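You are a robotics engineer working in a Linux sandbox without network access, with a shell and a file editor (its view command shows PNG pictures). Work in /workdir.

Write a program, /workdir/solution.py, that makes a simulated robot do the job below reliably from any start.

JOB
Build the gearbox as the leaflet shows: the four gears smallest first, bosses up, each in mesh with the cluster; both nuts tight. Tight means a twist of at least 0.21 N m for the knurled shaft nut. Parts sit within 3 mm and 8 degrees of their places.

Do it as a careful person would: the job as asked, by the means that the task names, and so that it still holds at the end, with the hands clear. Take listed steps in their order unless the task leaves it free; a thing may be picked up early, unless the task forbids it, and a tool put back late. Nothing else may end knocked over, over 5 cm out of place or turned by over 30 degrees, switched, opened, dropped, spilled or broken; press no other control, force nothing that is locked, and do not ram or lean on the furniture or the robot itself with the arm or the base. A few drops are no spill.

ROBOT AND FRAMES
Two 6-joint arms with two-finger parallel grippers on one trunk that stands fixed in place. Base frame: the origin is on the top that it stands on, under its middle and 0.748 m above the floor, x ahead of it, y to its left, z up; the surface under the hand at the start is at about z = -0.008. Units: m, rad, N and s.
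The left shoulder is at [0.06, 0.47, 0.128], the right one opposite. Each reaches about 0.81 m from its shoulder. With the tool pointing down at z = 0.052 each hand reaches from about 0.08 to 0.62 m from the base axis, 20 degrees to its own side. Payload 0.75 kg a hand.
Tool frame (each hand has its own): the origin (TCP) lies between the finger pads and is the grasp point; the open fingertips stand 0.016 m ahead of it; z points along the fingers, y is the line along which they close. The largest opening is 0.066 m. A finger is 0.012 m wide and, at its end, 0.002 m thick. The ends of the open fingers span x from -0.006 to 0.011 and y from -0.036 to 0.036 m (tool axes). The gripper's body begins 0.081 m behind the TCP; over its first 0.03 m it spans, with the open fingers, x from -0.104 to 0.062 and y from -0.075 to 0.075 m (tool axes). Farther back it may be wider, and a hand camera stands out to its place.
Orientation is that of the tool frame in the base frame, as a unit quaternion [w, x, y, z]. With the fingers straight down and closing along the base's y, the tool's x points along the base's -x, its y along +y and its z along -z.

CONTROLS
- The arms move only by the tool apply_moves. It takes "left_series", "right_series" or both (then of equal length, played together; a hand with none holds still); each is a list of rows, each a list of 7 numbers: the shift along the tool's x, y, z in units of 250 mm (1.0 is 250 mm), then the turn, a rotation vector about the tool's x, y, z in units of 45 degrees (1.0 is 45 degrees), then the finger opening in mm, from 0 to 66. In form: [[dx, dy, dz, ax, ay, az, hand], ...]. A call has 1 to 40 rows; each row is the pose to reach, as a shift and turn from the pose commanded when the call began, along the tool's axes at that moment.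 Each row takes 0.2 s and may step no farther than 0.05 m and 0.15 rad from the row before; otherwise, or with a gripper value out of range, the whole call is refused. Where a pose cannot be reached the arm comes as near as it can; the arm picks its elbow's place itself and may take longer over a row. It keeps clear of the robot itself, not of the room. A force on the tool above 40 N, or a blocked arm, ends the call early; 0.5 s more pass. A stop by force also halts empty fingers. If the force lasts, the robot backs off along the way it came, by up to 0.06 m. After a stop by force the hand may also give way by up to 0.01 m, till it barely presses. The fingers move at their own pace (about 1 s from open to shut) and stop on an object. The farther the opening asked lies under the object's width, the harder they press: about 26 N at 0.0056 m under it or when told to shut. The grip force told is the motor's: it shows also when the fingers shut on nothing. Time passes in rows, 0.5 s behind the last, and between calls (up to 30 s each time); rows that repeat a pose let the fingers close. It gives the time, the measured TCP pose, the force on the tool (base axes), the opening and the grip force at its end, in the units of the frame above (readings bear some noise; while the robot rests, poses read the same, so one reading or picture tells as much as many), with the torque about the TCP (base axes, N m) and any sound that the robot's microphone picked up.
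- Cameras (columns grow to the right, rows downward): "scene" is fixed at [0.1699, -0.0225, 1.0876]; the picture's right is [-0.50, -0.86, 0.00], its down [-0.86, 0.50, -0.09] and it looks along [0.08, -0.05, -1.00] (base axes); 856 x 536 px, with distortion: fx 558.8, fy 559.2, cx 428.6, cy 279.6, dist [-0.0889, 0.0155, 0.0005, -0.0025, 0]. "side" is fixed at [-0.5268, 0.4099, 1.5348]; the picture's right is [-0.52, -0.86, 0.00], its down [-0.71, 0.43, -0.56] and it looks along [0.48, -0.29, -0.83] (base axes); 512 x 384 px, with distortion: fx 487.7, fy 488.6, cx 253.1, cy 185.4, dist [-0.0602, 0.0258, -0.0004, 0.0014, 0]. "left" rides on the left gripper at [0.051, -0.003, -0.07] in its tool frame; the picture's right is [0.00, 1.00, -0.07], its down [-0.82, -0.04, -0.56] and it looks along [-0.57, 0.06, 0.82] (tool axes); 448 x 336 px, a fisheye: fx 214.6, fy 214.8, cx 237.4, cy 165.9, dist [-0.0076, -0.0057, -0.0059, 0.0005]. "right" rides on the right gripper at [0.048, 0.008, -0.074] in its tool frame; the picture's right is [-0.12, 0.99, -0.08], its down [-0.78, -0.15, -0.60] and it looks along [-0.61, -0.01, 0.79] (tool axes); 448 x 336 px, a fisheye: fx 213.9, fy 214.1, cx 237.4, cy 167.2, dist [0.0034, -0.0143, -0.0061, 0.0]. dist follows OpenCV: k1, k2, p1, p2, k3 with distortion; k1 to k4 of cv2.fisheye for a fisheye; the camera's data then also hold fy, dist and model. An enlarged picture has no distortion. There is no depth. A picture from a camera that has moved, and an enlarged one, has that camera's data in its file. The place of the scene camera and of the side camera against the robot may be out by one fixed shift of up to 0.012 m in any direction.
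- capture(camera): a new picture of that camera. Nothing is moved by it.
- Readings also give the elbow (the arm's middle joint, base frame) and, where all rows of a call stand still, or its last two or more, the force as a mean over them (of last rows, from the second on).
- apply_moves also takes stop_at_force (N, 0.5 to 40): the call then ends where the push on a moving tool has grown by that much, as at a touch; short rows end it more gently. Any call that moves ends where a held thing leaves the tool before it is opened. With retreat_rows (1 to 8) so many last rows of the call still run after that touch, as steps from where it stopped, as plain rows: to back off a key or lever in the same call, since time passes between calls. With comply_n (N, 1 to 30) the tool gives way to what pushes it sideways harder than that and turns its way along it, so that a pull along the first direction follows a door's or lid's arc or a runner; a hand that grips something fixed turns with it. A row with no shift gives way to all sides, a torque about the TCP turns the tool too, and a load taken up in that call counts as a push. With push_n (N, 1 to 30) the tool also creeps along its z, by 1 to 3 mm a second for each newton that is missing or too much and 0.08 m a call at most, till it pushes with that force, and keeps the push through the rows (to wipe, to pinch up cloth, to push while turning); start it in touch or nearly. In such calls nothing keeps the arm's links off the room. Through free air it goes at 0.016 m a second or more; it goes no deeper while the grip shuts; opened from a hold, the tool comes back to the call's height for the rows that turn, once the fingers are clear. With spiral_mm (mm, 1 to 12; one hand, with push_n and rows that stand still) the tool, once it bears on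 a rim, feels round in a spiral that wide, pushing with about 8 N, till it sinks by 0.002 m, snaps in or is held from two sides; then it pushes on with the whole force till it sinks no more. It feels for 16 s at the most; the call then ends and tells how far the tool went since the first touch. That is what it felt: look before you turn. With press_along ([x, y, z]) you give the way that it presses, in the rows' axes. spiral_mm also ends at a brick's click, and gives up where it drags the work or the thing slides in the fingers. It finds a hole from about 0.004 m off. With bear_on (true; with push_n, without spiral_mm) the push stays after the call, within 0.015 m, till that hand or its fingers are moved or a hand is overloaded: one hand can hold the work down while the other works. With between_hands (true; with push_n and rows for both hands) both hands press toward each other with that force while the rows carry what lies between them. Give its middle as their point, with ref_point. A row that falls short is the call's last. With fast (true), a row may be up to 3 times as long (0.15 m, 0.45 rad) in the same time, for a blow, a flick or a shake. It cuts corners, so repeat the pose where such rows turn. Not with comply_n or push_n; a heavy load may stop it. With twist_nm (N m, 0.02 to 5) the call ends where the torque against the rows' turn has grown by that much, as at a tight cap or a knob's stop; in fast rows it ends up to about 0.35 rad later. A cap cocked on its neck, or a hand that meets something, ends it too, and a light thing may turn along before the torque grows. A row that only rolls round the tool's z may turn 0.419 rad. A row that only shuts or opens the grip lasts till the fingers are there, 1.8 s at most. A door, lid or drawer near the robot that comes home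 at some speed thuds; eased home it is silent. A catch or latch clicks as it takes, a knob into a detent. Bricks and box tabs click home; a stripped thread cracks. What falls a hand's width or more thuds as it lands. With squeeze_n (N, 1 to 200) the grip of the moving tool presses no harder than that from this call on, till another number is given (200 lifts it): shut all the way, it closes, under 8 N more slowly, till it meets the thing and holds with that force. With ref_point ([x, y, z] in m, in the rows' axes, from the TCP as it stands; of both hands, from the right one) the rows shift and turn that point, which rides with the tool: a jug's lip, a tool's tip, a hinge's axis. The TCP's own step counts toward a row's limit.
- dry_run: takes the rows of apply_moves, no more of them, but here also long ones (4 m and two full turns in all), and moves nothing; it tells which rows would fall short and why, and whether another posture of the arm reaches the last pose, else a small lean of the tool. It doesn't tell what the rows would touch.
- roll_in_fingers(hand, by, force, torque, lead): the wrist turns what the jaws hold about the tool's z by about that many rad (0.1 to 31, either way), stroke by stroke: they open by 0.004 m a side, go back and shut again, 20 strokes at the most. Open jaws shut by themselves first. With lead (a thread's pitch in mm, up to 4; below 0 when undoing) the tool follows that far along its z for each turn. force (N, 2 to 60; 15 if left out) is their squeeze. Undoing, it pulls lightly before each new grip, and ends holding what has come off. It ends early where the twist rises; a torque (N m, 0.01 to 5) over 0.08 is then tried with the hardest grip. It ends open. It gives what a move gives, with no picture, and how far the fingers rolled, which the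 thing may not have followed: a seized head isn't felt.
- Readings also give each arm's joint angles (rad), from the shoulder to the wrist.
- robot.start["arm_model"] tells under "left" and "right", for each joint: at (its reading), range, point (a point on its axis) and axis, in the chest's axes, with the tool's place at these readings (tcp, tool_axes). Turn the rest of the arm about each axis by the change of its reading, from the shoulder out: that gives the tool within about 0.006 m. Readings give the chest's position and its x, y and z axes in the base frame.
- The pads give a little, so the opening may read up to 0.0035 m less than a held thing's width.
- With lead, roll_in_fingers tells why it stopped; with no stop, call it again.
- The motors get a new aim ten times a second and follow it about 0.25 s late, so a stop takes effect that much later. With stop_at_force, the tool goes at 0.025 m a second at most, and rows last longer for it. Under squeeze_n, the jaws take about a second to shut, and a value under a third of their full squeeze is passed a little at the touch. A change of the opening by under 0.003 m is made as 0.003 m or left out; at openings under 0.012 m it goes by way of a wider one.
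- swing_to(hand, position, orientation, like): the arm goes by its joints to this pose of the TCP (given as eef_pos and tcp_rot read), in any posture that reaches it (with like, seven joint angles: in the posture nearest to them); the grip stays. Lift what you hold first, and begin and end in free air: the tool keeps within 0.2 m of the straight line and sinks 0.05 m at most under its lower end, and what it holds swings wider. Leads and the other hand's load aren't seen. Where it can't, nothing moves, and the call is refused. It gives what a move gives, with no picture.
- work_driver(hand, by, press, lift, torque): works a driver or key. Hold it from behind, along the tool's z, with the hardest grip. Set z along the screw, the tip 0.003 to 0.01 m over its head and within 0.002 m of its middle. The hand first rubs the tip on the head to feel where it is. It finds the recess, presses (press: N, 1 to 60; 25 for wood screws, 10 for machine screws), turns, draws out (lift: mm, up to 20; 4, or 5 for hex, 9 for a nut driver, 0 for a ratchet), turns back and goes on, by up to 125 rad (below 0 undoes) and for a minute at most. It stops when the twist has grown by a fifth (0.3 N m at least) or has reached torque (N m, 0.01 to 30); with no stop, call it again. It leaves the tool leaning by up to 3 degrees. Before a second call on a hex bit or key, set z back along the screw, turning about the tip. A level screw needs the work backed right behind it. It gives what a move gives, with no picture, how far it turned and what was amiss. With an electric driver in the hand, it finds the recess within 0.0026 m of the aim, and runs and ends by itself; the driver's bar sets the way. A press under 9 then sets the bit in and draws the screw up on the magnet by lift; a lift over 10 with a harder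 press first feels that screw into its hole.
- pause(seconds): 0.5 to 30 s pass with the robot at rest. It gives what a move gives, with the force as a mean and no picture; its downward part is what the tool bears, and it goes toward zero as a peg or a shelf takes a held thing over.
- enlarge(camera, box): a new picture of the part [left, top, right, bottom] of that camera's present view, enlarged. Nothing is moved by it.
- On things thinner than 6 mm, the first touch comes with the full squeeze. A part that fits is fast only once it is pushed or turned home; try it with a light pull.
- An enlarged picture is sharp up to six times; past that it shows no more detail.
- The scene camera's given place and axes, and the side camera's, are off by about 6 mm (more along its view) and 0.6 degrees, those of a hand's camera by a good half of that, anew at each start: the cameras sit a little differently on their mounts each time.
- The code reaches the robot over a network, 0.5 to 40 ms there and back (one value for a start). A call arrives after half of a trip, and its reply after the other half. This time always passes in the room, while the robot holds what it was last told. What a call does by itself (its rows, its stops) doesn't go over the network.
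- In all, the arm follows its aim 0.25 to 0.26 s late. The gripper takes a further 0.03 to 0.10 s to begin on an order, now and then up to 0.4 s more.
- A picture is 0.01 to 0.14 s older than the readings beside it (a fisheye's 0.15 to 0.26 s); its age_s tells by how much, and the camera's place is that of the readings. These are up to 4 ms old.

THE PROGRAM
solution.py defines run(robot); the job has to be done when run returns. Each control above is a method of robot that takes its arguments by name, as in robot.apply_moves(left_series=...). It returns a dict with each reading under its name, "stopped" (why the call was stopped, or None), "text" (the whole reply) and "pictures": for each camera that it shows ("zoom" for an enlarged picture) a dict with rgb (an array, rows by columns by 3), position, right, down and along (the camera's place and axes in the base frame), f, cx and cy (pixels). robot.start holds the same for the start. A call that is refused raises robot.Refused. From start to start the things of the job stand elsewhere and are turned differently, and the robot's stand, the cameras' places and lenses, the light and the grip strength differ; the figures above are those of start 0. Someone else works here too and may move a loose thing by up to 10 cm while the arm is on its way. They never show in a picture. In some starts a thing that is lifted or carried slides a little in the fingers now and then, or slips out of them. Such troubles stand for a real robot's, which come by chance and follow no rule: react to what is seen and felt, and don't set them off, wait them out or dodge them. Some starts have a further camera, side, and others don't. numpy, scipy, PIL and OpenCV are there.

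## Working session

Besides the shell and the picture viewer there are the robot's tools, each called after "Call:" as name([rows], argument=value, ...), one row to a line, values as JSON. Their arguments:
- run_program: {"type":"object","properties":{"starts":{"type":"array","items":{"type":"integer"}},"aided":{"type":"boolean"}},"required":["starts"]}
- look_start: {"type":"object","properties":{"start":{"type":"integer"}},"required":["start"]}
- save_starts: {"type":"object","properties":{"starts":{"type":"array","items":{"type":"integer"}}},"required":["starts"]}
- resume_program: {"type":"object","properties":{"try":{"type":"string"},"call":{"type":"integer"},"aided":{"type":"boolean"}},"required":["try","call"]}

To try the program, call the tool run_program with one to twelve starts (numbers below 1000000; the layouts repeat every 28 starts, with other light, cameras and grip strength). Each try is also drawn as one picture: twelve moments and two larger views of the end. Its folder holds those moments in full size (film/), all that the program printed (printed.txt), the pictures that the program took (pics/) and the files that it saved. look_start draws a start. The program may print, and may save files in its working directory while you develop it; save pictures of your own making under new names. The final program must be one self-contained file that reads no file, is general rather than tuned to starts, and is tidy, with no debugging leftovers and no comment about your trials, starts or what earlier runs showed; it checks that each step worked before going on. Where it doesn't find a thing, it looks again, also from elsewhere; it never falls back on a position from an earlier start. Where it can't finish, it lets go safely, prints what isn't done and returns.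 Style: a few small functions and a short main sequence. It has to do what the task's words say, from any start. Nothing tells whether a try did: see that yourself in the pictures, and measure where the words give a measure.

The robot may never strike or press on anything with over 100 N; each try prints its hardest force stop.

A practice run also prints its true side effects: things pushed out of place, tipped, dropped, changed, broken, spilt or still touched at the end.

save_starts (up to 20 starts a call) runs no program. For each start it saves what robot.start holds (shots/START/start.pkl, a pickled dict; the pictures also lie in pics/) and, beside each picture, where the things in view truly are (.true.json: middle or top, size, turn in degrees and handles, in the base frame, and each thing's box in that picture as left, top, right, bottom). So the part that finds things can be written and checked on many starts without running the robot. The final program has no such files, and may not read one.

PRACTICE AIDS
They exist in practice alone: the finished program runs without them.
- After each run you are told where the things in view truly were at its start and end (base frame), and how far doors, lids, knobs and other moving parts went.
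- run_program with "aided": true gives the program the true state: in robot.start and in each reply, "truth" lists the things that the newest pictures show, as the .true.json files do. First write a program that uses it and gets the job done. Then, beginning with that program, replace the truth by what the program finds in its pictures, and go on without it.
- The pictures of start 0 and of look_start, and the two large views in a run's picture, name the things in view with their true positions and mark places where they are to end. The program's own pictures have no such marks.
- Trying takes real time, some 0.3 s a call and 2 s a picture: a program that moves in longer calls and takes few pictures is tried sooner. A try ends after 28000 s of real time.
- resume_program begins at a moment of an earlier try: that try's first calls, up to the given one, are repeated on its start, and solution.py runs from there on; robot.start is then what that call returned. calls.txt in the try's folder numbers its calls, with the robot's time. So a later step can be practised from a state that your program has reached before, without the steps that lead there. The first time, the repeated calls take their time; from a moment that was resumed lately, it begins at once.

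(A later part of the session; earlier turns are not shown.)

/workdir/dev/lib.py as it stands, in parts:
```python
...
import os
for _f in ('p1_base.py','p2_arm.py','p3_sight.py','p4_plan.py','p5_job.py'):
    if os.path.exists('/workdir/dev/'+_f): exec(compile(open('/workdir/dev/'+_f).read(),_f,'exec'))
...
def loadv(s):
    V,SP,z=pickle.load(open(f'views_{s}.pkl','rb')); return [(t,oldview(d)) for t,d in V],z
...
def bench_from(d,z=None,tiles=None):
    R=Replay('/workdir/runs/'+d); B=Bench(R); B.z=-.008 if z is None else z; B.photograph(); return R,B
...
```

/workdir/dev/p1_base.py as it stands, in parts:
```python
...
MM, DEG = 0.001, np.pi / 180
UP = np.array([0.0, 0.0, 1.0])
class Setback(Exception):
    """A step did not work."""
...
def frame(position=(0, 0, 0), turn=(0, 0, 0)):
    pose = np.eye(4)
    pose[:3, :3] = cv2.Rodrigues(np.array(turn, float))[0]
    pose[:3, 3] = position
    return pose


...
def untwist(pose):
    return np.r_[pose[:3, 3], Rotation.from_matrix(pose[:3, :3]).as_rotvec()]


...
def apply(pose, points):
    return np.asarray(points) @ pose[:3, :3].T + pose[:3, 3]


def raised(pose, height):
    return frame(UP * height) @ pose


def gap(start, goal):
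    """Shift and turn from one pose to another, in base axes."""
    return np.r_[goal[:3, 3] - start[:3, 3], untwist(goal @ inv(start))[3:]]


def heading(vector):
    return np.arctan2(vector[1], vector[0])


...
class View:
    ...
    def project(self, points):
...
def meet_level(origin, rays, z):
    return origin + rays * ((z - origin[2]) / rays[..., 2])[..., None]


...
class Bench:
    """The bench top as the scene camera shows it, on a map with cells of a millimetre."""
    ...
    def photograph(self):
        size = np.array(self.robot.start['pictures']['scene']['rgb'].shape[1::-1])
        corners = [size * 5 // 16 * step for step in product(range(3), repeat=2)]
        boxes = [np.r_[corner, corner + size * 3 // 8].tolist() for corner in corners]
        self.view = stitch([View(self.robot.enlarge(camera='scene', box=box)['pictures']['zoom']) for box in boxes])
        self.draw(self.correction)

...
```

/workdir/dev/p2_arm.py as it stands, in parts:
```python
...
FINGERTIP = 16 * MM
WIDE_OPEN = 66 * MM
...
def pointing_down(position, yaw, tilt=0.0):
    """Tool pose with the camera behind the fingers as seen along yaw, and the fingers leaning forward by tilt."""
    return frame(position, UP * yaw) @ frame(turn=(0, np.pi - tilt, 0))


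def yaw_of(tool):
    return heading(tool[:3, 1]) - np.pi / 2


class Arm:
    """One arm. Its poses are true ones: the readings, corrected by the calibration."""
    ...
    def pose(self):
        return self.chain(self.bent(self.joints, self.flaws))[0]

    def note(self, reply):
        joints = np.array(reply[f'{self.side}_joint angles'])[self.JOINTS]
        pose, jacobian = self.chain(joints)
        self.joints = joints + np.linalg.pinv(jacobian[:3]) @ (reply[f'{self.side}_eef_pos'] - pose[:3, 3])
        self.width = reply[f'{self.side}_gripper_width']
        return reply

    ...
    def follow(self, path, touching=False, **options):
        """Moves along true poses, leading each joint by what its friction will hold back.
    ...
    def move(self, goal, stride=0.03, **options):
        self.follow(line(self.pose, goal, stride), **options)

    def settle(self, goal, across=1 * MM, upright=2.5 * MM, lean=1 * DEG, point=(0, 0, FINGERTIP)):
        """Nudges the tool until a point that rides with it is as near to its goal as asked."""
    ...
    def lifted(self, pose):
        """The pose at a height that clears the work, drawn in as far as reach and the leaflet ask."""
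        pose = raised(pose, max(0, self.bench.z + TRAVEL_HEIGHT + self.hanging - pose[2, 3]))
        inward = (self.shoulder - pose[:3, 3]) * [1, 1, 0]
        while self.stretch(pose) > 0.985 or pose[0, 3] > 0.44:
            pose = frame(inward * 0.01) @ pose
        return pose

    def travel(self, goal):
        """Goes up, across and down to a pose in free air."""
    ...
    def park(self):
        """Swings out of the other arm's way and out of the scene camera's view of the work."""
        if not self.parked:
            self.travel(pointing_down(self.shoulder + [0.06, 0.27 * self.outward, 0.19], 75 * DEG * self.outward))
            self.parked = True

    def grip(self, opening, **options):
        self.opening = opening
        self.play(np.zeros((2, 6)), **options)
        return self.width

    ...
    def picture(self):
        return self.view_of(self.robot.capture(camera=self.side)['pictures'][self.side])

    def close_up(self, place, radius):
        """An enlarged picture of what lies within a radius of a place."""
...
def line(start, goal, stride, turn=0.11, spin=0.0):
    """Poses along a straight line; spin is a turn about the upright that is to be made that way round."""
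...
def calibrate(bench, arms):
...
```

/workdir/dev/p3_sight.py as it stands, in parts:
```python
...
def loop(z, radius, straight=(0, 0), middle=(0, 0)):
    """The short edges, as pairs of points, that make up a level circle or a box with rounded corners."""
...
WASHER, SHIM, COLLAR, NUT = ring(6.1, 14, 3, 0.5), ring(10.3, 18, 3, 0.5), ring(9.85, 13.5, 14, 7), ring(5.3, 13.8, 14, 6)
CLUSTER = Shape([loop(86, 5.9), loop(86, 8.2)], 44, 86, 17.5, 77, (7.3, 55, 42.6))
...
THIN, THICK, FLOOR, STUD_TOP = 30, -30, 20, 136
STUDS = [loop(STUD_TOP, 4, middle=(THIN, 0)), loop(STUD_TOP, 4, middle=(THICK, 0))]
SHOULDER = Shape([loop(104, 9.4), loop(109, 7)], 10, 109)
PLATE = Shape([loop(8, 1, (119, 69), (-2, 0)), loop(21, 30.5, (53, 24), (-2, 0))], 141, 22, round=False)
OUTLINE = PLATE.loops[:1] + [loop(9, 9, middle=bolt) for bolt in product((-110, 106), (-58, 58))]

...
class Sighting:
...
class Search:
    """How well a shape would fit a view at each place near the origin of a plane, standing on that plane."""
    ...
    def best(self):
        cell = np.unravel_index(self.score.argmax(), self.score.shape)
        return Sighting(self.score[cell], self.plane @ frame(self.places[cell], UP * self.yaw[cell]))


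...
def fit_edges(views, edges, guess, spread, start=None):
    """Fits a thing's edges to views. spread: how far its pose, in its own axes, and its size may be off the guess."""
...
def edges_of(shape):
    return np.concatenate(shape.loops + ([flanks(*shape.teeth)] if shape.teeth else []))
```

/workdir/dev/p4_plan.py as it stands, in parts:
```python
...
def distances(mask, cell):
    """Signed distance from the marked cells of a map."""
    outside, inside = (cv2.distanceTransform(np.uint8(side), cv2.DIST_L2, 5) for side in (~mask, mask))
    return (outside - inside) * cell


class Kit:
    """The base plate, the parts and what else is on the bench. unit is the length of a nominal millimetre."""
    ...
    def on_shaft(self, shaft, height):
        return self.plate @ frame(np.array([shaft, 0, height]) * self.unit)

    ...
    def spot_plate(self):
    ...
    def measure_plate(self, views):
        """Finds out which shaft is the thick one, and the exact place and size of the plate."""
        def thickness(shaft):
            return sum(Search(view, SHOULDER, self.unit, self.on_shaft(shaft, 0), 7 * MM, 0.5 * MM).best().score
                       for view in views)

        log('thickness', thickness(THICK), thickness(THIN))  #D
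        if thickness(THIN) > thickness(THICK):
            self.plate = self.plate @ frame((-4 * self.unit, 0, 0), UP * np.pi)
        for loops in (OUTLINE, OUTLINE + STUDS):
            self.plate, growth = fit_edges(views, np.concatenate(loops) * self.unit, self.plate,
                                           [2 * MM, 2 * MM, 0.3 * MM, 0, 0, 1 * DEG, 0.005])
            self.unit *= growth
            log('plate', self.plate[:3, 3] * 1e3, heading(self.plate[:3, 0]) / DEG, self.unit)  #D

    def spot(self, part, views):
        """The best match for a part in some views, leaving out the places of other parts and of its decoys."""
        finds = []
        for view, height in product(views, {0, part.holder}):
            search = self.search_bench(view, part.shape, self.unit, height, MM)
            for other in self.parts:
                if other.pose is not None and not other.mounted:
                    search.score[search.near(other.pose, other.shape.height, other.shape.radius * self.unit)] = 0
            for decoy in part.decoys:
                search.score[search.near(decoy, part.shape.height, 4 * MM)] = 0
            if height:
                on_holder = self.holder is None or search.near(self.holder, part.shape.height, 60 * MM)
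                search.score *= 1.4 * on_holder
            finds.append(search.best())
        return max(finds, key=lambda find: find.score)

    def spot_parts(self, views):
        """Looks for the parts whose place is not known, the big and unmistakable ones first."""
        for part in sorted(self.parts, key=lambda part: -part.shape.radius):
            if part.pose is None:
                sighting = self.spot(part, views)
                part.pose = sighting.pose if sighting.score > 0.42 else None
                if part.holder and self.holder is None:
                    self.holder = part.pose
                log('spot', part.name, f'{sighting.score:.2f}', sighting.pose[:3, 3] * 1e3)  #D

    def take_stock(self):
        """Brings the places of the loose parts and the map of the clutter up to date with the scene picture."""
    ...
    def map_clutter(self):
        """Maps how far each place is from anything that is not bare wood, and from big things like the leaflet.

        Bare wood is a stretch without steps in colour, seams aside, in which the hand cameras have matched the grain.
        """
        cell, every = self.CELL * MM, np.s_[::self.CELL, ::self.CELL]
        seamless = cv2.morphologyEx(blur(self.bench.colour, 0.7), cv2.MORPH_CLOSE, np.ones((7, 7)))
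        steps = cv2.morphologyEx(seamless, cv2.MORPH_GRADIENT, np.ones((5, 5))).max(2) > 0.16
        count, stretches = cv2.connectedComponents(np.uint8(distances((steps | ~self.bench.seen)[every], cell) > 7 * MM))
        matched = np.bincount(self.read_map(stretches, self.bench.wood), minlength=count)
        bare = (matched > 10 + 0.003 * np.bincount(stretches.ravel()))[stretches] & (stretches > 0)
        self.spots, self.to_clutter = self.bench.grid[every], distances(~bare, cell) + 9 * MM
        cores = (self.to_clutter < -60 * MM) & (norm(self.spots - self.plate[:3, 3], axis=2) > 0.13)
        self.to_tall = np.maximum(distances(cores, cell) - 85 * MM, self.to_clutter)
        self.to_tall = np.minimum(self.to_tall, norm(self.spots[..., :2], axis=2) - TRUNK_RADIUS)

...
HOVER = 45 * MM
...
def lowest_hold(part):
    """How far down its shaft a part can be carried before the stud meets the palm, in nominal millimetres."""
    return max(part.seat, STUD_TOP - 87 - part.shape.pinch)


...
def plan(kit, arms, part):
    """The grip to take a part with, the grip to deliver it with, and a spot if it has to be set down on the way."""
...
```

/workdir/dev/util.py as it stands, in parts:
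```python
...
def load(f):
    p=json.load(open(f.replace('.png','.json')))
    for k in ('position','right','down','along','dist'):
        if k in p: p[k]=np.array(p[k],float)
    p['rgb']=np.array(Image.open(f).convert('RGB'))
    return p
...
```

View /workdir/pics/m.png

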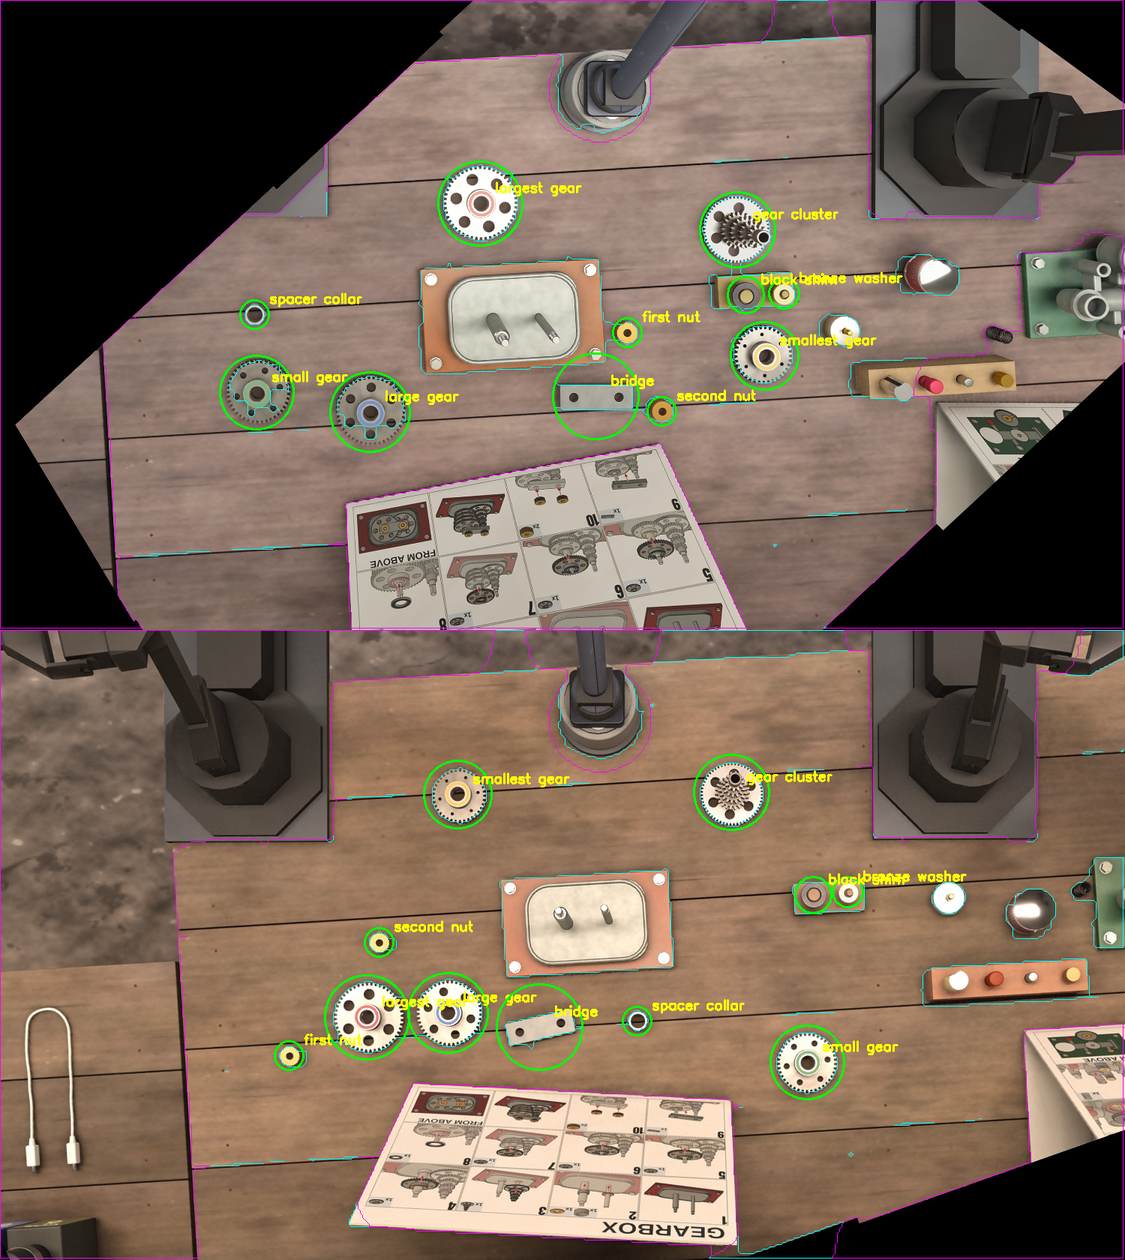

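```bash
cd /workdir/dev && cat > t14.py <<'E'
from lib import *
for s,k in ((28,.99),(2,.933)):
    V,z=loadv(s); u=k*MM
    W=[v for t,v in V if t=='base'][1::2]; base=pickle.load(open(f'base_{s}.pkl','rb'))@frame(turn=UP*np.pi/2)
    p,f=fit_edges(W,np.concatenate(PLATE.loops[:1]+STUDS)*u,base,[2*MM,2*MM,3*MM,0,0,2*DEG,.02]); print(gap(base,p)*1e3,f*k,(p[2,3]-z)*1e3); u*=f
    for l in [loop(9.5,8.5,middle=b) for b in product((-109,105),(-56.5,56.5))]+STUDS+PLATE.loops[:1]:
        c=l.mean((0,1)); g=p@frame(c*u); q,f=fit_edges(W,(l-c)*u,g,[MM,MM,MM,0,0,0,.05]); print(c,untwist(inv(g)@q)[:3]*1e3,f'{f:.3f}')
    R,B=bench_from(f'009_start{s}'); V,SP,z=pickle.load(open(f'views_{s}.pkl','rb')); B.view.pose=SP[4]
    for l in [loop(9.5,8.5,middle=b) for b in product((-109,105),(-56.5,56.5))]+PLATE.loops[:1]:
        c=l.mean((0,1)); g=p@frame(c*u); q,f=fit_edges([B.view],(l-c)*u,g,[MM,MM,0,0,0,0,.05]); print('scene',c,untwist(inv(g)@q)[:3]*1e3,f'{f:.3f}')
E
python t14.py
```

```text
[-0.22 -0.34  3.04 -0.   -0.    0.04] 0.9794294738281575 2.10853170559987
[-109.   -56.5    9.5] [-0.32 -0.26 -1.  ] 1.029
[-109.    56.5    9.5] [-0.31  0.14  0.14] 0.999
[105.  -56.5   9.5] [0.1  0.11 0.75] 1.012
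[105.   56.5   9.5] [0.12 0.04 1.43] 1.008
[ 30.   0. 136.] [ 0.69  0.2  -0.28] 1.039
[-30.   0. 136.] [-0.17  0.14 -0.57] 1.047
[-2.  0.  8.] [-0.06 -0.18  0.15] 1.000
scene [-109.   -56.5    9.5] [-0.65  0.23 -0.  ] 0.970
scene [-109.    56.5    9.5] [-0.35  0.5  -0.  ] 0.975
scene [105.  -56.5   9.5] [ 0.19 -0.26  0.  ] 0.968
scene [105.   56.5   9.5] [0.35 0.2  0.  ] 0.981
scene [-2.  0.  8.] [-0.49  0.34 -0.  ] 1.005
[-0.01 -0.01  2.88  0.   -0.    9.12] 0.9166793862621857 2.5179303656400873
[-109.   -56.5    9.5] [0.12 0.12 0.51] 0.977
[-109.    56.5    9.5] [0.46 0.06 1.69] 0.971
[105.  -56.5   9.5] [0.08 0.02 0.84] 0.988
[105.   56.5   9.5] [0.57 0.22 0.21] 0.999
[ 30.   0. 136.] [ 0.52  0.05 -0.01] 1.007
[-30.   0. 136.] [-0.26  0.23 -0.05] 1.022
[-2.  0.  8.] [-0.21  0.02  0.28] 0.997
scene [-109.   -56.5    9.5] [-1.03 -0.78  0.  ] 0.996
scene [-109.    56.5    9.5] [-1.01 -0.07  0.  ] 0.995
scene [105.  -56.5   9.5] [ 0.02 -0.96 -0.  ] 0.994
scene [105.   56.5   9.5] [ 0.13 -0.19 -0.  ] 0.998
scene [-2.  0.  8.] [-0.41 -0.41 -0.  ] 1.002
```

```bash
cd /workdir/dev && python - <<'E'
s=open('p3_sight.py').read()
s=s.replace("loop(8, 1, (119, 69), (-2, 0))","loop(8, 1, (117.5, 68.1), (-2, 0))").replace("[loop(9, 9, middle=bolt) for bolt in product((-110, 106), (-58, 58))]","[loop(10.5, 8.4, middle=bolt) for bolt in product((-107.8, 103.8), (-55.8, 55.8))]")
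open('p3_sight.py','w').write(s)
s=open('p4_plan.py').read()
a=s.index("        for loops in (OUTLINE, OUTLINE + STUDS)"); b=s.index("    def spot(self")
s=s[:a]+'''        outline, studs = (np.concatenate(loops) * self.unit for loops in (OUTLINE, STUDS))
        base, growth = fit_edges(views, outline, self.plate, [2 * MM, 2 * MM, 0.1 * MM, 0, 0, 1 * DEG, 0.005])
        self.outline = apply(base, outline * growth)
        self.plate, _ = fit_edges(views, studs, base, [0.5 * MM, 0.5 * MM, 1 * MM, 0, 0, 0.1 * DEG, 0])
        log('plate', self.plate[:3, 3] * 1e3, untwist(inv(base) @ self.plate) * 1e3, growth)  #D

'''+s[b:]
s=s.replace("distances(~bare, cell) + 9 * MM\n","distances(distances(~bare, cell) < -13 * MM, cell) - 4 * MM\n")
open('p4_plan.py','w').write(s)
E
cat > p5_job.py <<'E'


# ---------------------------------------------------------------- looking with the hands

def look_over_plate(kit, arm):
    """Close views of the plate from three sides."""
    middle, views = kit.on_shaft(0, STUD_TOP)[:3, 3], []
    bearing = heading(middle - arm.shoulder)
    for turn, tilt in ((-60, 15), (0, 0), (70, 10)):
        arm.travel(arm.lifted(pointing_down(middle, bearing + turn * DEG, tilt * DEG)))
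        views.append(arm.close_up(kit.on_shaft(0, 70)[:3, 3], 0.1))
    return views


def inspect(kit, arm, shape, pose, reach=15 * MM):
    """A close look at something that should stand upright near a pose."""
    view = arm.close_up(apply(pose, UP * shape.height / 2 * kit.unit), shape.radius * kit.unit + reach)
    yaws = [0] if shape.round else np.arange(-20, 21, 2) * DEG
    sighting = Search(view, shape, kit.unit, pose, reach, 0.5 * MM, yaws).best()
    fitted, _ = fit_edges([view], edges_of(shape) * kit.unit, sighting.pose, [MM, MM, 0.1 * MM, 0, 0, 2 * DEG, 0])
    log('  inspect', f'{sighting.score:.2f}', gap(pose, fitted)[:3] * 1e3, shot('inspect', view, apply(fitted, edges_of(shape) * kit.unit)))  #D
    return Sighting(sighting.score, fitted)


def sense_grip(kit, grip, part):
    """The pose of the held part in the tool frame."""
    arm, shape = grip.arm, part.shape
    if abs(arm.width - shape.width * kit.unit + 1.5 * MM) > 4 * MM:
        raise Setback(f'the {part.name} is not between the fingers')
    meant = inv(grip.tool(kit, shape, frame(turn=UP * grip.yaw))) @ frame(turn=UP * grip.yaw)
    view = arm.close_up(apply(arm.pose @ meant, UP * shape.height * 0.6 * kit.unit), (shape.radius + 8) * kit.unit)
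    view.pose = inv(arm.pose) @ view.pose
    pivot = frame(UP * shape.pinch * kit.unit)
    yaws = [0] if shape.round else np.array([-2, 0, 2]) * DEG
    planes = [meant @ pivot @ frame(UP * slide * MM, (0, lean * DEG, 0)) @ inv(pivot)
              for slide in (-6, -3, 0, 3) for lean in np.arange(-12, 13, 1.5 if shape is CLUSTER else 6)]
    sighting = max((Search(view, shape, kit.unit, plane, np.array([9, 3]) * MM, 0.6 * MM, yaws).best()
                    for plane in planes), key=lambda find: find.score)
    edges = edges_of(shape) * kit.unit
    edges = edges[~behind_fingers(view.pose[:3, 3], apply(sighting.pose, edges[:, 0]), arm.width)]
    fitted, _ = fit_edges([view], apply(inv(pivot), edges), sighting.pose @ pivot,
                          [2 * MM, 1 * MM, 2 * MM, 0.5 * DEG, 3 * DEG, 2 * DEG, 0])
    held = fitted @ inv(pivot)
    log('  held', f'{sighting.score:.2f} w {arm.width * 1e3:.1f}/{shape.width * kit.unit * 1e3:.1f}', untwist(inv(meant) @ held) * [1e3, 1e3, 1e3, 57.3, 57.3, 57.3], shot('held', view, apply(held, edges)))  #D
    if sighting.score < 0.25:
        raise Setback(f'the {part.name} sits askew in the fingers')
    return held @ frame(turn=UP * -untwist(inv(meant) @ held)[5] * shape.round)


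def behind_fingers(eye, points, opening):
    """Which points the fingers hide from an eye, all in the tool frame."""
    hidden = np.zeros(len(points), bool)
    for side, depth in product((-1, 1), (0, 3 * MM, 6 * MM)):
        share = (side * (opening / 2 + depth) - eye[1]) / (points[:, 1] - eye[1] + 1e-9)
        x, _, z = (eye + share[:, None] * (points - eye)).T
        back = FINGERTIP + MM - z
        hidden |= (share > 0) & (share < 1.05) & (back > 0) & (abs(x - 2.7 * MM) < 6 * MM + 0.25 * back)
    return hidden


def sense_plate(kit, arm, held_part):
    """The plate's pose as this arm sees it in its present posture and with its present load."""
    view = arm.picture()
    edges = np.concatenate([apply(inv(kit.plate), kit.outline), np.concatenate(STUDS) * kit.unit])
    points = apply(inv(arm.pose) @ kit.plate, edges[:, 0])
    eye = (inv(arm.pose) @ view.pose)[:3, 3]
    shape, held = held_part
    local_eye, local = apply(inv(held), eye), apply(inv(held), points)
    covered = norm(meet_level(local_eye, local - local_eye, 5 * MM)[:, :2], axis=1) < (shape.radius + 4) * kit.unit
    edges = edges[~covered & ~behind_fingers(eye, points, arm.width)]
    top = frame(UP * STUD_TOP * kit.unit)
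    fitted, _ = fit_edges([view], apply(inv(top), edges), kit.plate @ top,
                          [0.4 * MM, 0.4 * MM, 0.4 * MM, 0.1 * DEG, 0.1 * DEG, 0.1 * DEG, 0])
    log('  plate', gap(kit.plate @ top, fitted) * 1e3, shot('plate', view, apply(fitted @ inv(top), edges)))  #D
    return fitted @ inv(top)


# ---------------------------------------------------------------- handling

def pick_up(kit, grip, part):
    arm, shape = grip.arm, part.shape
    arm.opening = WIDE_OPEN
    arm.travel(raised(grip.tool(kit, shape, part.pose), HOVER))
    sighting = inspect(kit, arm, shape, part.pose)
    if sighting.score < 0.4:
        part.decoys, part.pose = part.decoys + (part.pose,), None
        raise Setback(f'the {part.name} is not where it seemed to be')
    part.pose = sighting.pose
    tool = grip.tool(kit, shape, part.pose)
    arm.opening = shape.width * kit.unit + 14 * MM
    arm.settle(raised(tool, (shape.height - shape.pinch + 9) * kit.unit), across=1.5 * MM, upright=3 * MM)
    arm.settle(tool, across=1.2 * MM, upright=1.5 * MM) if part.pose[2, 3] > kit.bench.z + 0.02 or shape.height > 5 else arm.move(raised(tool, -3 * MM), 0.01, touching=True)
    log('  at grip', gap(arm.pose, tool) * 1e3)  #D
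    arm.grip(0)
    part.pose, arm.hanging = None, shape.pinch * kit.unit
    arm.move(raised(arm.pose, HOVER), 0.015)
    return sense_grip(kit, grip, part)


def let_go(arm, rise):
    arm.grip(min(arm.width + 12 * MM, WIDE_OPEN))
    arm.hanging = 0
    arm.move(raised(arm.pose, rise), 0.02)


def set_down(kit, grip, part, spot):
    arm = grip.arm
    tool = grip.tool(kit, part.shape, spot)
    arm.travel(raised(tool, HOVER))
    held = sense_grip(kit, grip, part)
    goal = frame(spot[:3, 3], UP * yaw_of(tool)) @ inv(held)
    arm.settle(raised(goal, 10 * MM), across=2.5 * MM)
    arm.move(raised(goal, -4 * MM), 0.006, touching=True)
    resting = arm.pose @ held
    log('  down', gap(arm.pose, goal) * 1e3)  #D
    let_go(arm, HOVER)
    part.pose = frame([*resting[:2, 3], spot[2, 3]], UP * heading(resting[:3, 0]))


def sink(arm, held, seat, height, wiggle=0.0, twist=0.0):
    """Lowers the held part along its shaft to a height over its seat; returns the height it has got to."""
    aim = raised(seat, height - 3 * MM)
    path = line(arm.pose, aim @ inv(held), 0.008)
    if wiggle or twist:
        for t in np.linspace(0, 1, 21)[1:]:
            angle = 4 * np.pi * t
            sway = frame(np.array([np.cos(angle), np.sin(angle), 0]) * wiggle * t, UP * twist * np.sin(angle / 2))
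            path.append(aim @ sway @ inv(held))
        path.append(aim @ inv(held))
    arm.follow(path, touching=True)
    log('  sink', f'{height * 1e3:.0f} {wiggle * 1e3:.0f}', untwist(inv(seat) @ arm.pose @ held) * 1e3, arm.slack)  #D
    return (inv(seat) @ arm.pose @ held)[2, 3]


def slide_on(kit, grip, part):
    """Threads the held part on to its shaft and takes it down as far as the hand can follow."""
    arm, shape = grip.arm, part.shape
    entry = (STUD_TOP - part.seat) * kit.unit
    tool = grip.tool(kit, shape, kit.on_shaft(part.shaft, STUD_TOP))
    arm.travel(raised(tool, 15 * MM))
    for attempt in range(4):
        held = sense_grip(kit, grip, part)
        plate = sense_plate(kit, arm, (shape, held))
        seat = frame(apply(plate, np.array([part.shaft, 0, STUD_TOP]) * kit.unit) - UP * entry, UP * yaw_of(tool))
        arm.settle(raised(seat, entry + 4 * MM) @ inv(held), across=0.6 * MM, upright=2 * MM, point=held[:3, 3])
        if shape is NUT:
            return screw_on(kit, arm, held, seat)
        if sink(arm, held, seat, entry - 8 * MM, wiggle=attempt * 1.5 * MM) < entry - 4 * MM:
            break
        arm.move(raised(tool, 15 * MM))
    else:
        raise Setback(f'the {part.name} does not go on to its shaft')
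    height, lowest, stalls = entry - 8 * MM, (lowest_hold(part) - part.seat) * kit.unit, 0
    while height > lowest + 3 * MM:
        aim = max(lowest, height - 20 * MM)
        before, height = height, sink(arm, held, seat, aim, min(stalls, 1) * 2 * MM, stalls * 5 * DEG * shape.round)
        stalls = stalls + 1 if height > before - 3 * MM else 0
        if stalls > 4:
            break
    let_go(arm, entry - height + 20 * MM)


def screw_on(kit, arm, held, seat):
    sink(arm, held, seat, 10 * MM)
    for _ in range(5):
        reply = arm.note(arm.robot.roll_in_fingers(hand=arm.side, by=30, force=15, torque=0.3, lead=1.5))
        log('  roll', untwist(inv(seat) @ arm.pose @ held) * 1e3, {k: v for k, v in reply.items() if not k.startswith(('left', 'right_', 'chest', 'text', 'pict', 'truth'))})  #D
        if reply['stopped']:
            break
    arm.opening, arm.slack = arm.width, np.zeros(6)
    let_go(arm, 40 * MM)


def mount(kit, arms, part):
    for _ in range(5):
        try:
            if part.pose is None:
                for arm in arms:
                    arm.park()
                kit.bench.photograph()
                kit.take_stock()
            if part.pose is None:
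                return
            take, deliver, spot = plan(kit, arms, part)
            for arm in arms:
                if arm is not take.arm:
                    arm.park()
            pick_up(kit, take, part)
            if spot is None:
                slide_on(kit, deliver, part)
                inspect(kit, take.arm, part.shape, kit.on_shaft(part.shaft, part.seat), 5 * MM)
                part.pose, part.mounted = kit.on_shaft(part.shaft, part.seat), True
                return
            set_down(kit, deliver, part, spot)
        except Setback as setback:
            log('SETBACK', setback)  #D


def run(robot):
    robot = Rec(robot)  #D
    bench = Bench(robot)
    arms = [Arm(robot, side, bench) for side in ('left', 'right')]
    for arm in arms:
        arm.park()
    bench.photograph()
    calibrate(bench, arms)
    kit = Kit(bench)
    kit.spot_plate()
    kit.measure_plate(look_over_plate(kit, min(arms, key=lambda arm: norm(arm.shoulder - kit.plate[:3, 3]))))
    kit.take_stock()
    for part in kit.parts:
        checkpoint(part.name, kit, arms)  #D
        mount(kit, arms, part)
    for arm in arms:
        arm.park()
E
cat > rec.py <<'E'

# ---- development recorder ----
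import pickle as _pk, time as _tm, os as _os
np.set_printoptions(precision=1, suppress=True, linewidth=200)
_log = open('log.txt', 'w'); _state = {}
def log(*a): print(f"[{_state['rec'].n:3d}]" if _state else '', *a, file=_log, flush=True)
def shot(name, view, edges, size=360):
    """Overlay picture, and the view's pose for offline work."""
    _os.makedirs('ov', exist_ok=True); n = _state['rec'].n
    p = view.project(edges.mean(1)); k = size / max(view.size)
    im = cv2.resize(view.colour, None, fx=k * 2, fy=k * 2, interpolation=cv2.INTER_CUBIC).clip(0, 255).astype(np.uint8)
    for q in np.clip((p + .5) * k * 2 - .5, -99, 9999): cv2.circle(im, tuple((q * 16).astype(int).tolist()), 16, (0, 255, 0), -1, cv2.LINE_AA, 4)
    cv2.imwrite(f'ov/{n:04d}_{name}.jpg', im[..., ::-1])
    with open('views.pkl', 'ab') as f: _pk.dump((n, name, view.pose), f)
    return ''
def checkpoint(name, kit, arms):
    log('=====', name, _state['rec'].clock)
    plain = lambda o: {k: v for k, v in o.__dict__.items() if isinstance(v, (float, int, bool, str, tuple, type(None))) or isinstance(v, np.ndarray) and v.size < 5e5}
    with open('state.pkl', 'ab') as f: _pk.dump((_state['rec'].n, name, plain(kit), plain(kit.bench), [plain(p) for p in kit.parts], [plain(a) for a in arms]), f)
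class Rec:
    def __init__(s, robot):
        s._r, s.start, s.Refused, s.n, s.clock = robot, robot.start, robot.Refused, 0, 0
        s._f = open('calls.pkl', 'wb'); s._dump('start', {}, robot.start, 0); _state['rec'] = s
    def _dump(s, name, kw, r, dt):
        r = dict(r); r['pictures'] = {c: {k: v for k, v in p.items() if k != 'rgb'} for c, p in r.get('pictures', {}).items()}
        _pk.dump((s.n, name, kw, r, dt), s._f); s._f.flush()
    def __getattr__(s, name):
        def call(**kw):
            t = _tm.time(); s.n += 1
            try: r = getattr(s._r, name)(**kw)
            except s.Refused as e:
                s._dump(name, kw, {'refused': str(e)}, 0); log('REFUSED', name, e); raise
            s._dump(name, kw, r, _tm.time() - t); s.last = r; s.clock = r.get('clock', s.clock)
            odd = {k: v for k, v in r.items() if v is not None and not k.startswith(('left_', 'right_', 'left joints', 'right joints', 'chest', 'text', 'pict', 'truth', 'clock', 'taken')) and 'times' not in k}
            if odd: log('   ..', name, odd)
            return r
        return call
E
cat > build.sh <<'E'
#!/bin/bash
# build.sh [final]
cd /workdir/dev
if [ "$1" = final ]; then cat p1_base.py p2_arm.py p3_sight.py p4_plan.py p5_job.py | grep -v '#D$' > ../solution.py
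else cat p1_base.py p2_arm.py p3_sight.py p4_plan.py p5_job.py $1 rec.py > ../solution.py; fi
python -m py_compile ../solution.py && wc -l ../solution.py
E
chmod +x build.sh; ./build.sh
```

```text
1141 ../solution.py
```

Call:
run_program(starts=[0,2,3])

```text
start 0: the program ran to its end; ended at 1031 s after 462 calls; force stops 3, the hardest at 60 N; side effects: none; picture: runs/011_start0/film.png
truly, at the start (base frame, m): bronze washer middle [0.262, 0.228, 0.029], turned -91.0 degrees; spacer collar middle [0.297, -0.458, -0.001], turned 79.0 degrees; black shim middle [0.265, 0.179, 0.029], turned -86.0 degrees; stepped gear cluster middle [0.183, 0.179, 0.034], turned -127.0 degrees; smallest gear middle [0.349, 0.215, 0.001], turned 64.0 degrees; small gear middle [0.4, -0.454, 0.001], turned -138.0 degrees; large gear middle [0.425, -0.304, 0.001], turned -61.0 degrees; largest gear middle [0.149, -0.16, 0.001], turned 20.0 degrees; bearing bridge middle [0.405, -0.007, -0.002], turned -89.0 degrees; knurled shaft nut middle [0.423, 0.08, -0.001], turned -26.0 degrees; knurled shaft nut middle [0.319, 0.033, -0.001], turned 31.0 degrees; knurled tower cap middle [0.314, 0.318, 0.007], turned -137.0 degrees; throttle slide middle [0.379, 0.366, 0.029], turned -61.0 degrees; red choke plunger middle [0.375, 0.412, 0.025], turned -86.0 degrees; orange air filter middle [0.239, 0.424, 0.014], turned -49.0 degrees; leaflet middle [0.604, -0.11, 0.126], turned -79.0 degrees
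truly, at the end (base frame, m): bronze washer middle [0.297, -0.085, 0.015], turned -53.0 degrees; spacer collar middle [0.301, -0.145, 0.021], turned 132.0 degrees; black shim middle [0.149, -0.001, -0.007], turned -109.0 degrees; stepped gear cluster middle [0.297, -0.085, 0.059], turned -127.0 degrees; smallest gear middle [0.3, -0.145, 0.042], turned 3.0 degrees; small gear middle [0.3, -0.145, 0.06], turned -92.0 degrees; large gear middle [0.3, -0.145, 0.077], turned -27.0 degrees; largest gear middle [0.3, -0.145, 0.095], turned 5.0 degrees; bearing bridge middle [0.299, -0.115, 0.111], turned -87.0 degrees; knurled shaft nut middle [0.297, -0.085, 0.127], turned -69.0 degrees; knurled shaft nut middle [0.3, -0.145, 0.128], turned 165.0 degrees; red fibre gasket middle [0.232, 0.928, 0.019], turned -86.0 degrees; float chamber lid middle [0.293, 0.842, -0.001], turned -86.0 degrees; blue fuel union middle [0.356, 0.869, -0.002], turned 124.0 degrees; slide spring middle [0.32, 0.525, 0.004], turned -105.0 degrees; brass main jet middle [0.369, 0.507, 0.02], turned -86.0 degrees

start 2: the program ran to its end; ended at 768 s after 386 calls; force stops 0; side effects: gb nut was dropped, not set down; picture: runs/011_start2/film.png
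truly, at the start (base frame, m): bronze washer middle [0.244, 0.324, 0.026], turned -86.0 degrees; spacer collar middle [0.409, 0.049, -0.003], turned 116.0 degrees; black shim middle [0.247, 0.279, 0.026], turned -87.0 degrees; stepped gear cluster middle [0.107, 0.175, 0.031], turned -6.0 degrees; smallest gear middle [0.108, -0.188, -0.001], turned -81.0 degrees; small gear middle [0.465, 0.273, -0.001], turned 39.0 degrees; large gear middle [0.397, -0.202, -0.001], turned -45.0 degrees; largest gear middle [0.402, -0.309, -0.001], turned 119.0 degrees; bearing bridge middle [0.417, -0.08, -0.004], turned -78.0 degrees; knurled shaft nut middle [0.454, -0.412, -0.003], turned -143.0 degrees; knurled shaft nut middle [0.304, -0.293, -0.003], turned 90.0 degrees; leaflet middle [0.599, -0.045, 0.124], turned -93.0 degrees; throttle slide middle [0.363, 0.459, 0.03], turned -62.0 degrees
truly, at the end (base frame, m):

start 3: the program ran to its end; ended at 830 s after 372 calls; force stops 1, the hardest at 40 N; side effects: gb gear was dropped, not set down; picture: runs/011_start3/film.png
truly, at the start (base frame, m): bronze washer middle [0.293, 0.279, 0.032], turned -100.0 degrees; spacer collar middle [0.439, 0.192, 0.004], turned -116.0 degrees; black shim middle [0.289, 0.233, 0.032], turned -97.0 degrees; stepped gear cluster middle [0.263, 0.093, 0.038], turned 114.0 degrees; smallest gear middle [0.2, -0.345, 0.006], turned -127.0 degrees; small gear middle [0.374, -0.427, 0.006], turned 112.0 degrees; large gear middle [0.05, -0.278, 0.006], turned -127.0 degrees; largest gear middle [0.165, 0.328, 0.006], turned 81.0 degrees; bearing bridge middle [0.149, 0.027, 0.003], turned -81.0 degrees; knurled shaft nut middle [0.275, -0.397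, 0.004], turned -92.0 degrees; knurled shaft nut middle [0.38, -0.147, 0.004], turned 9.0 degrees; leaflet middle [0.555, -0.082, 0.133], turned -94.0 degrees; knurled tower cap middle [0.357, 0.37, 0.013], turned -48.0 degrees; throttle slide middle [0.434, 0.393, 0.036], turned -72.0 degrees
truly, at the end (base frame, m): bronze washer middle [0.273, -0.036, 0.019], turned -102.0 degrees; spacer collar middle [0.267, -0.092, 0.024], turned 157.0 degrees; black shim middle [0.267, -0.092, 0.088], turned -151.0 degrees; stepped gear cluster middle [0.273, -0.036, 0.061], turned 100.0 degrees; smallest gear middle [0.267, -0.092, 0.045], turned -137.0 degrees; small gear middle [0.267, -0.092, 0.061], turned 164.0 degrees; large gear middle [0.267, -0.092, 0.078], turned -161.0 degrees; largest gear middle [0.111, 0.726, 0.006], turned 83.0 degrees; bearing bridge middle [0.27, -0.063, 0.114], turned -99.0 degrees; knurled shaft nut middle [0.273, -0.036, 0.126], turned -150.0 degrees; knurled shaft nut middle [0.267, -0.092, 0.126], turned -111.0 degrees; orange air filter middle [0.289, 0.536, 0.02], turned -98.0 degrees; slide spring middle [0.373, 0.593, 0.01], turned -152.0 degrees
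```

```bash
cd /workdir; ls; ls runs
```

```text
__pycache__
dev
pics
runs
shots
solution.py
start0
003_start1
004_start1
005_start28
005_start29
005_start30
006_start1
007_start0
007_start2
007_start5
008_start0
008_start2
009_start2
009_start28
010_start0
011_start0
011_start2
011_start3
```

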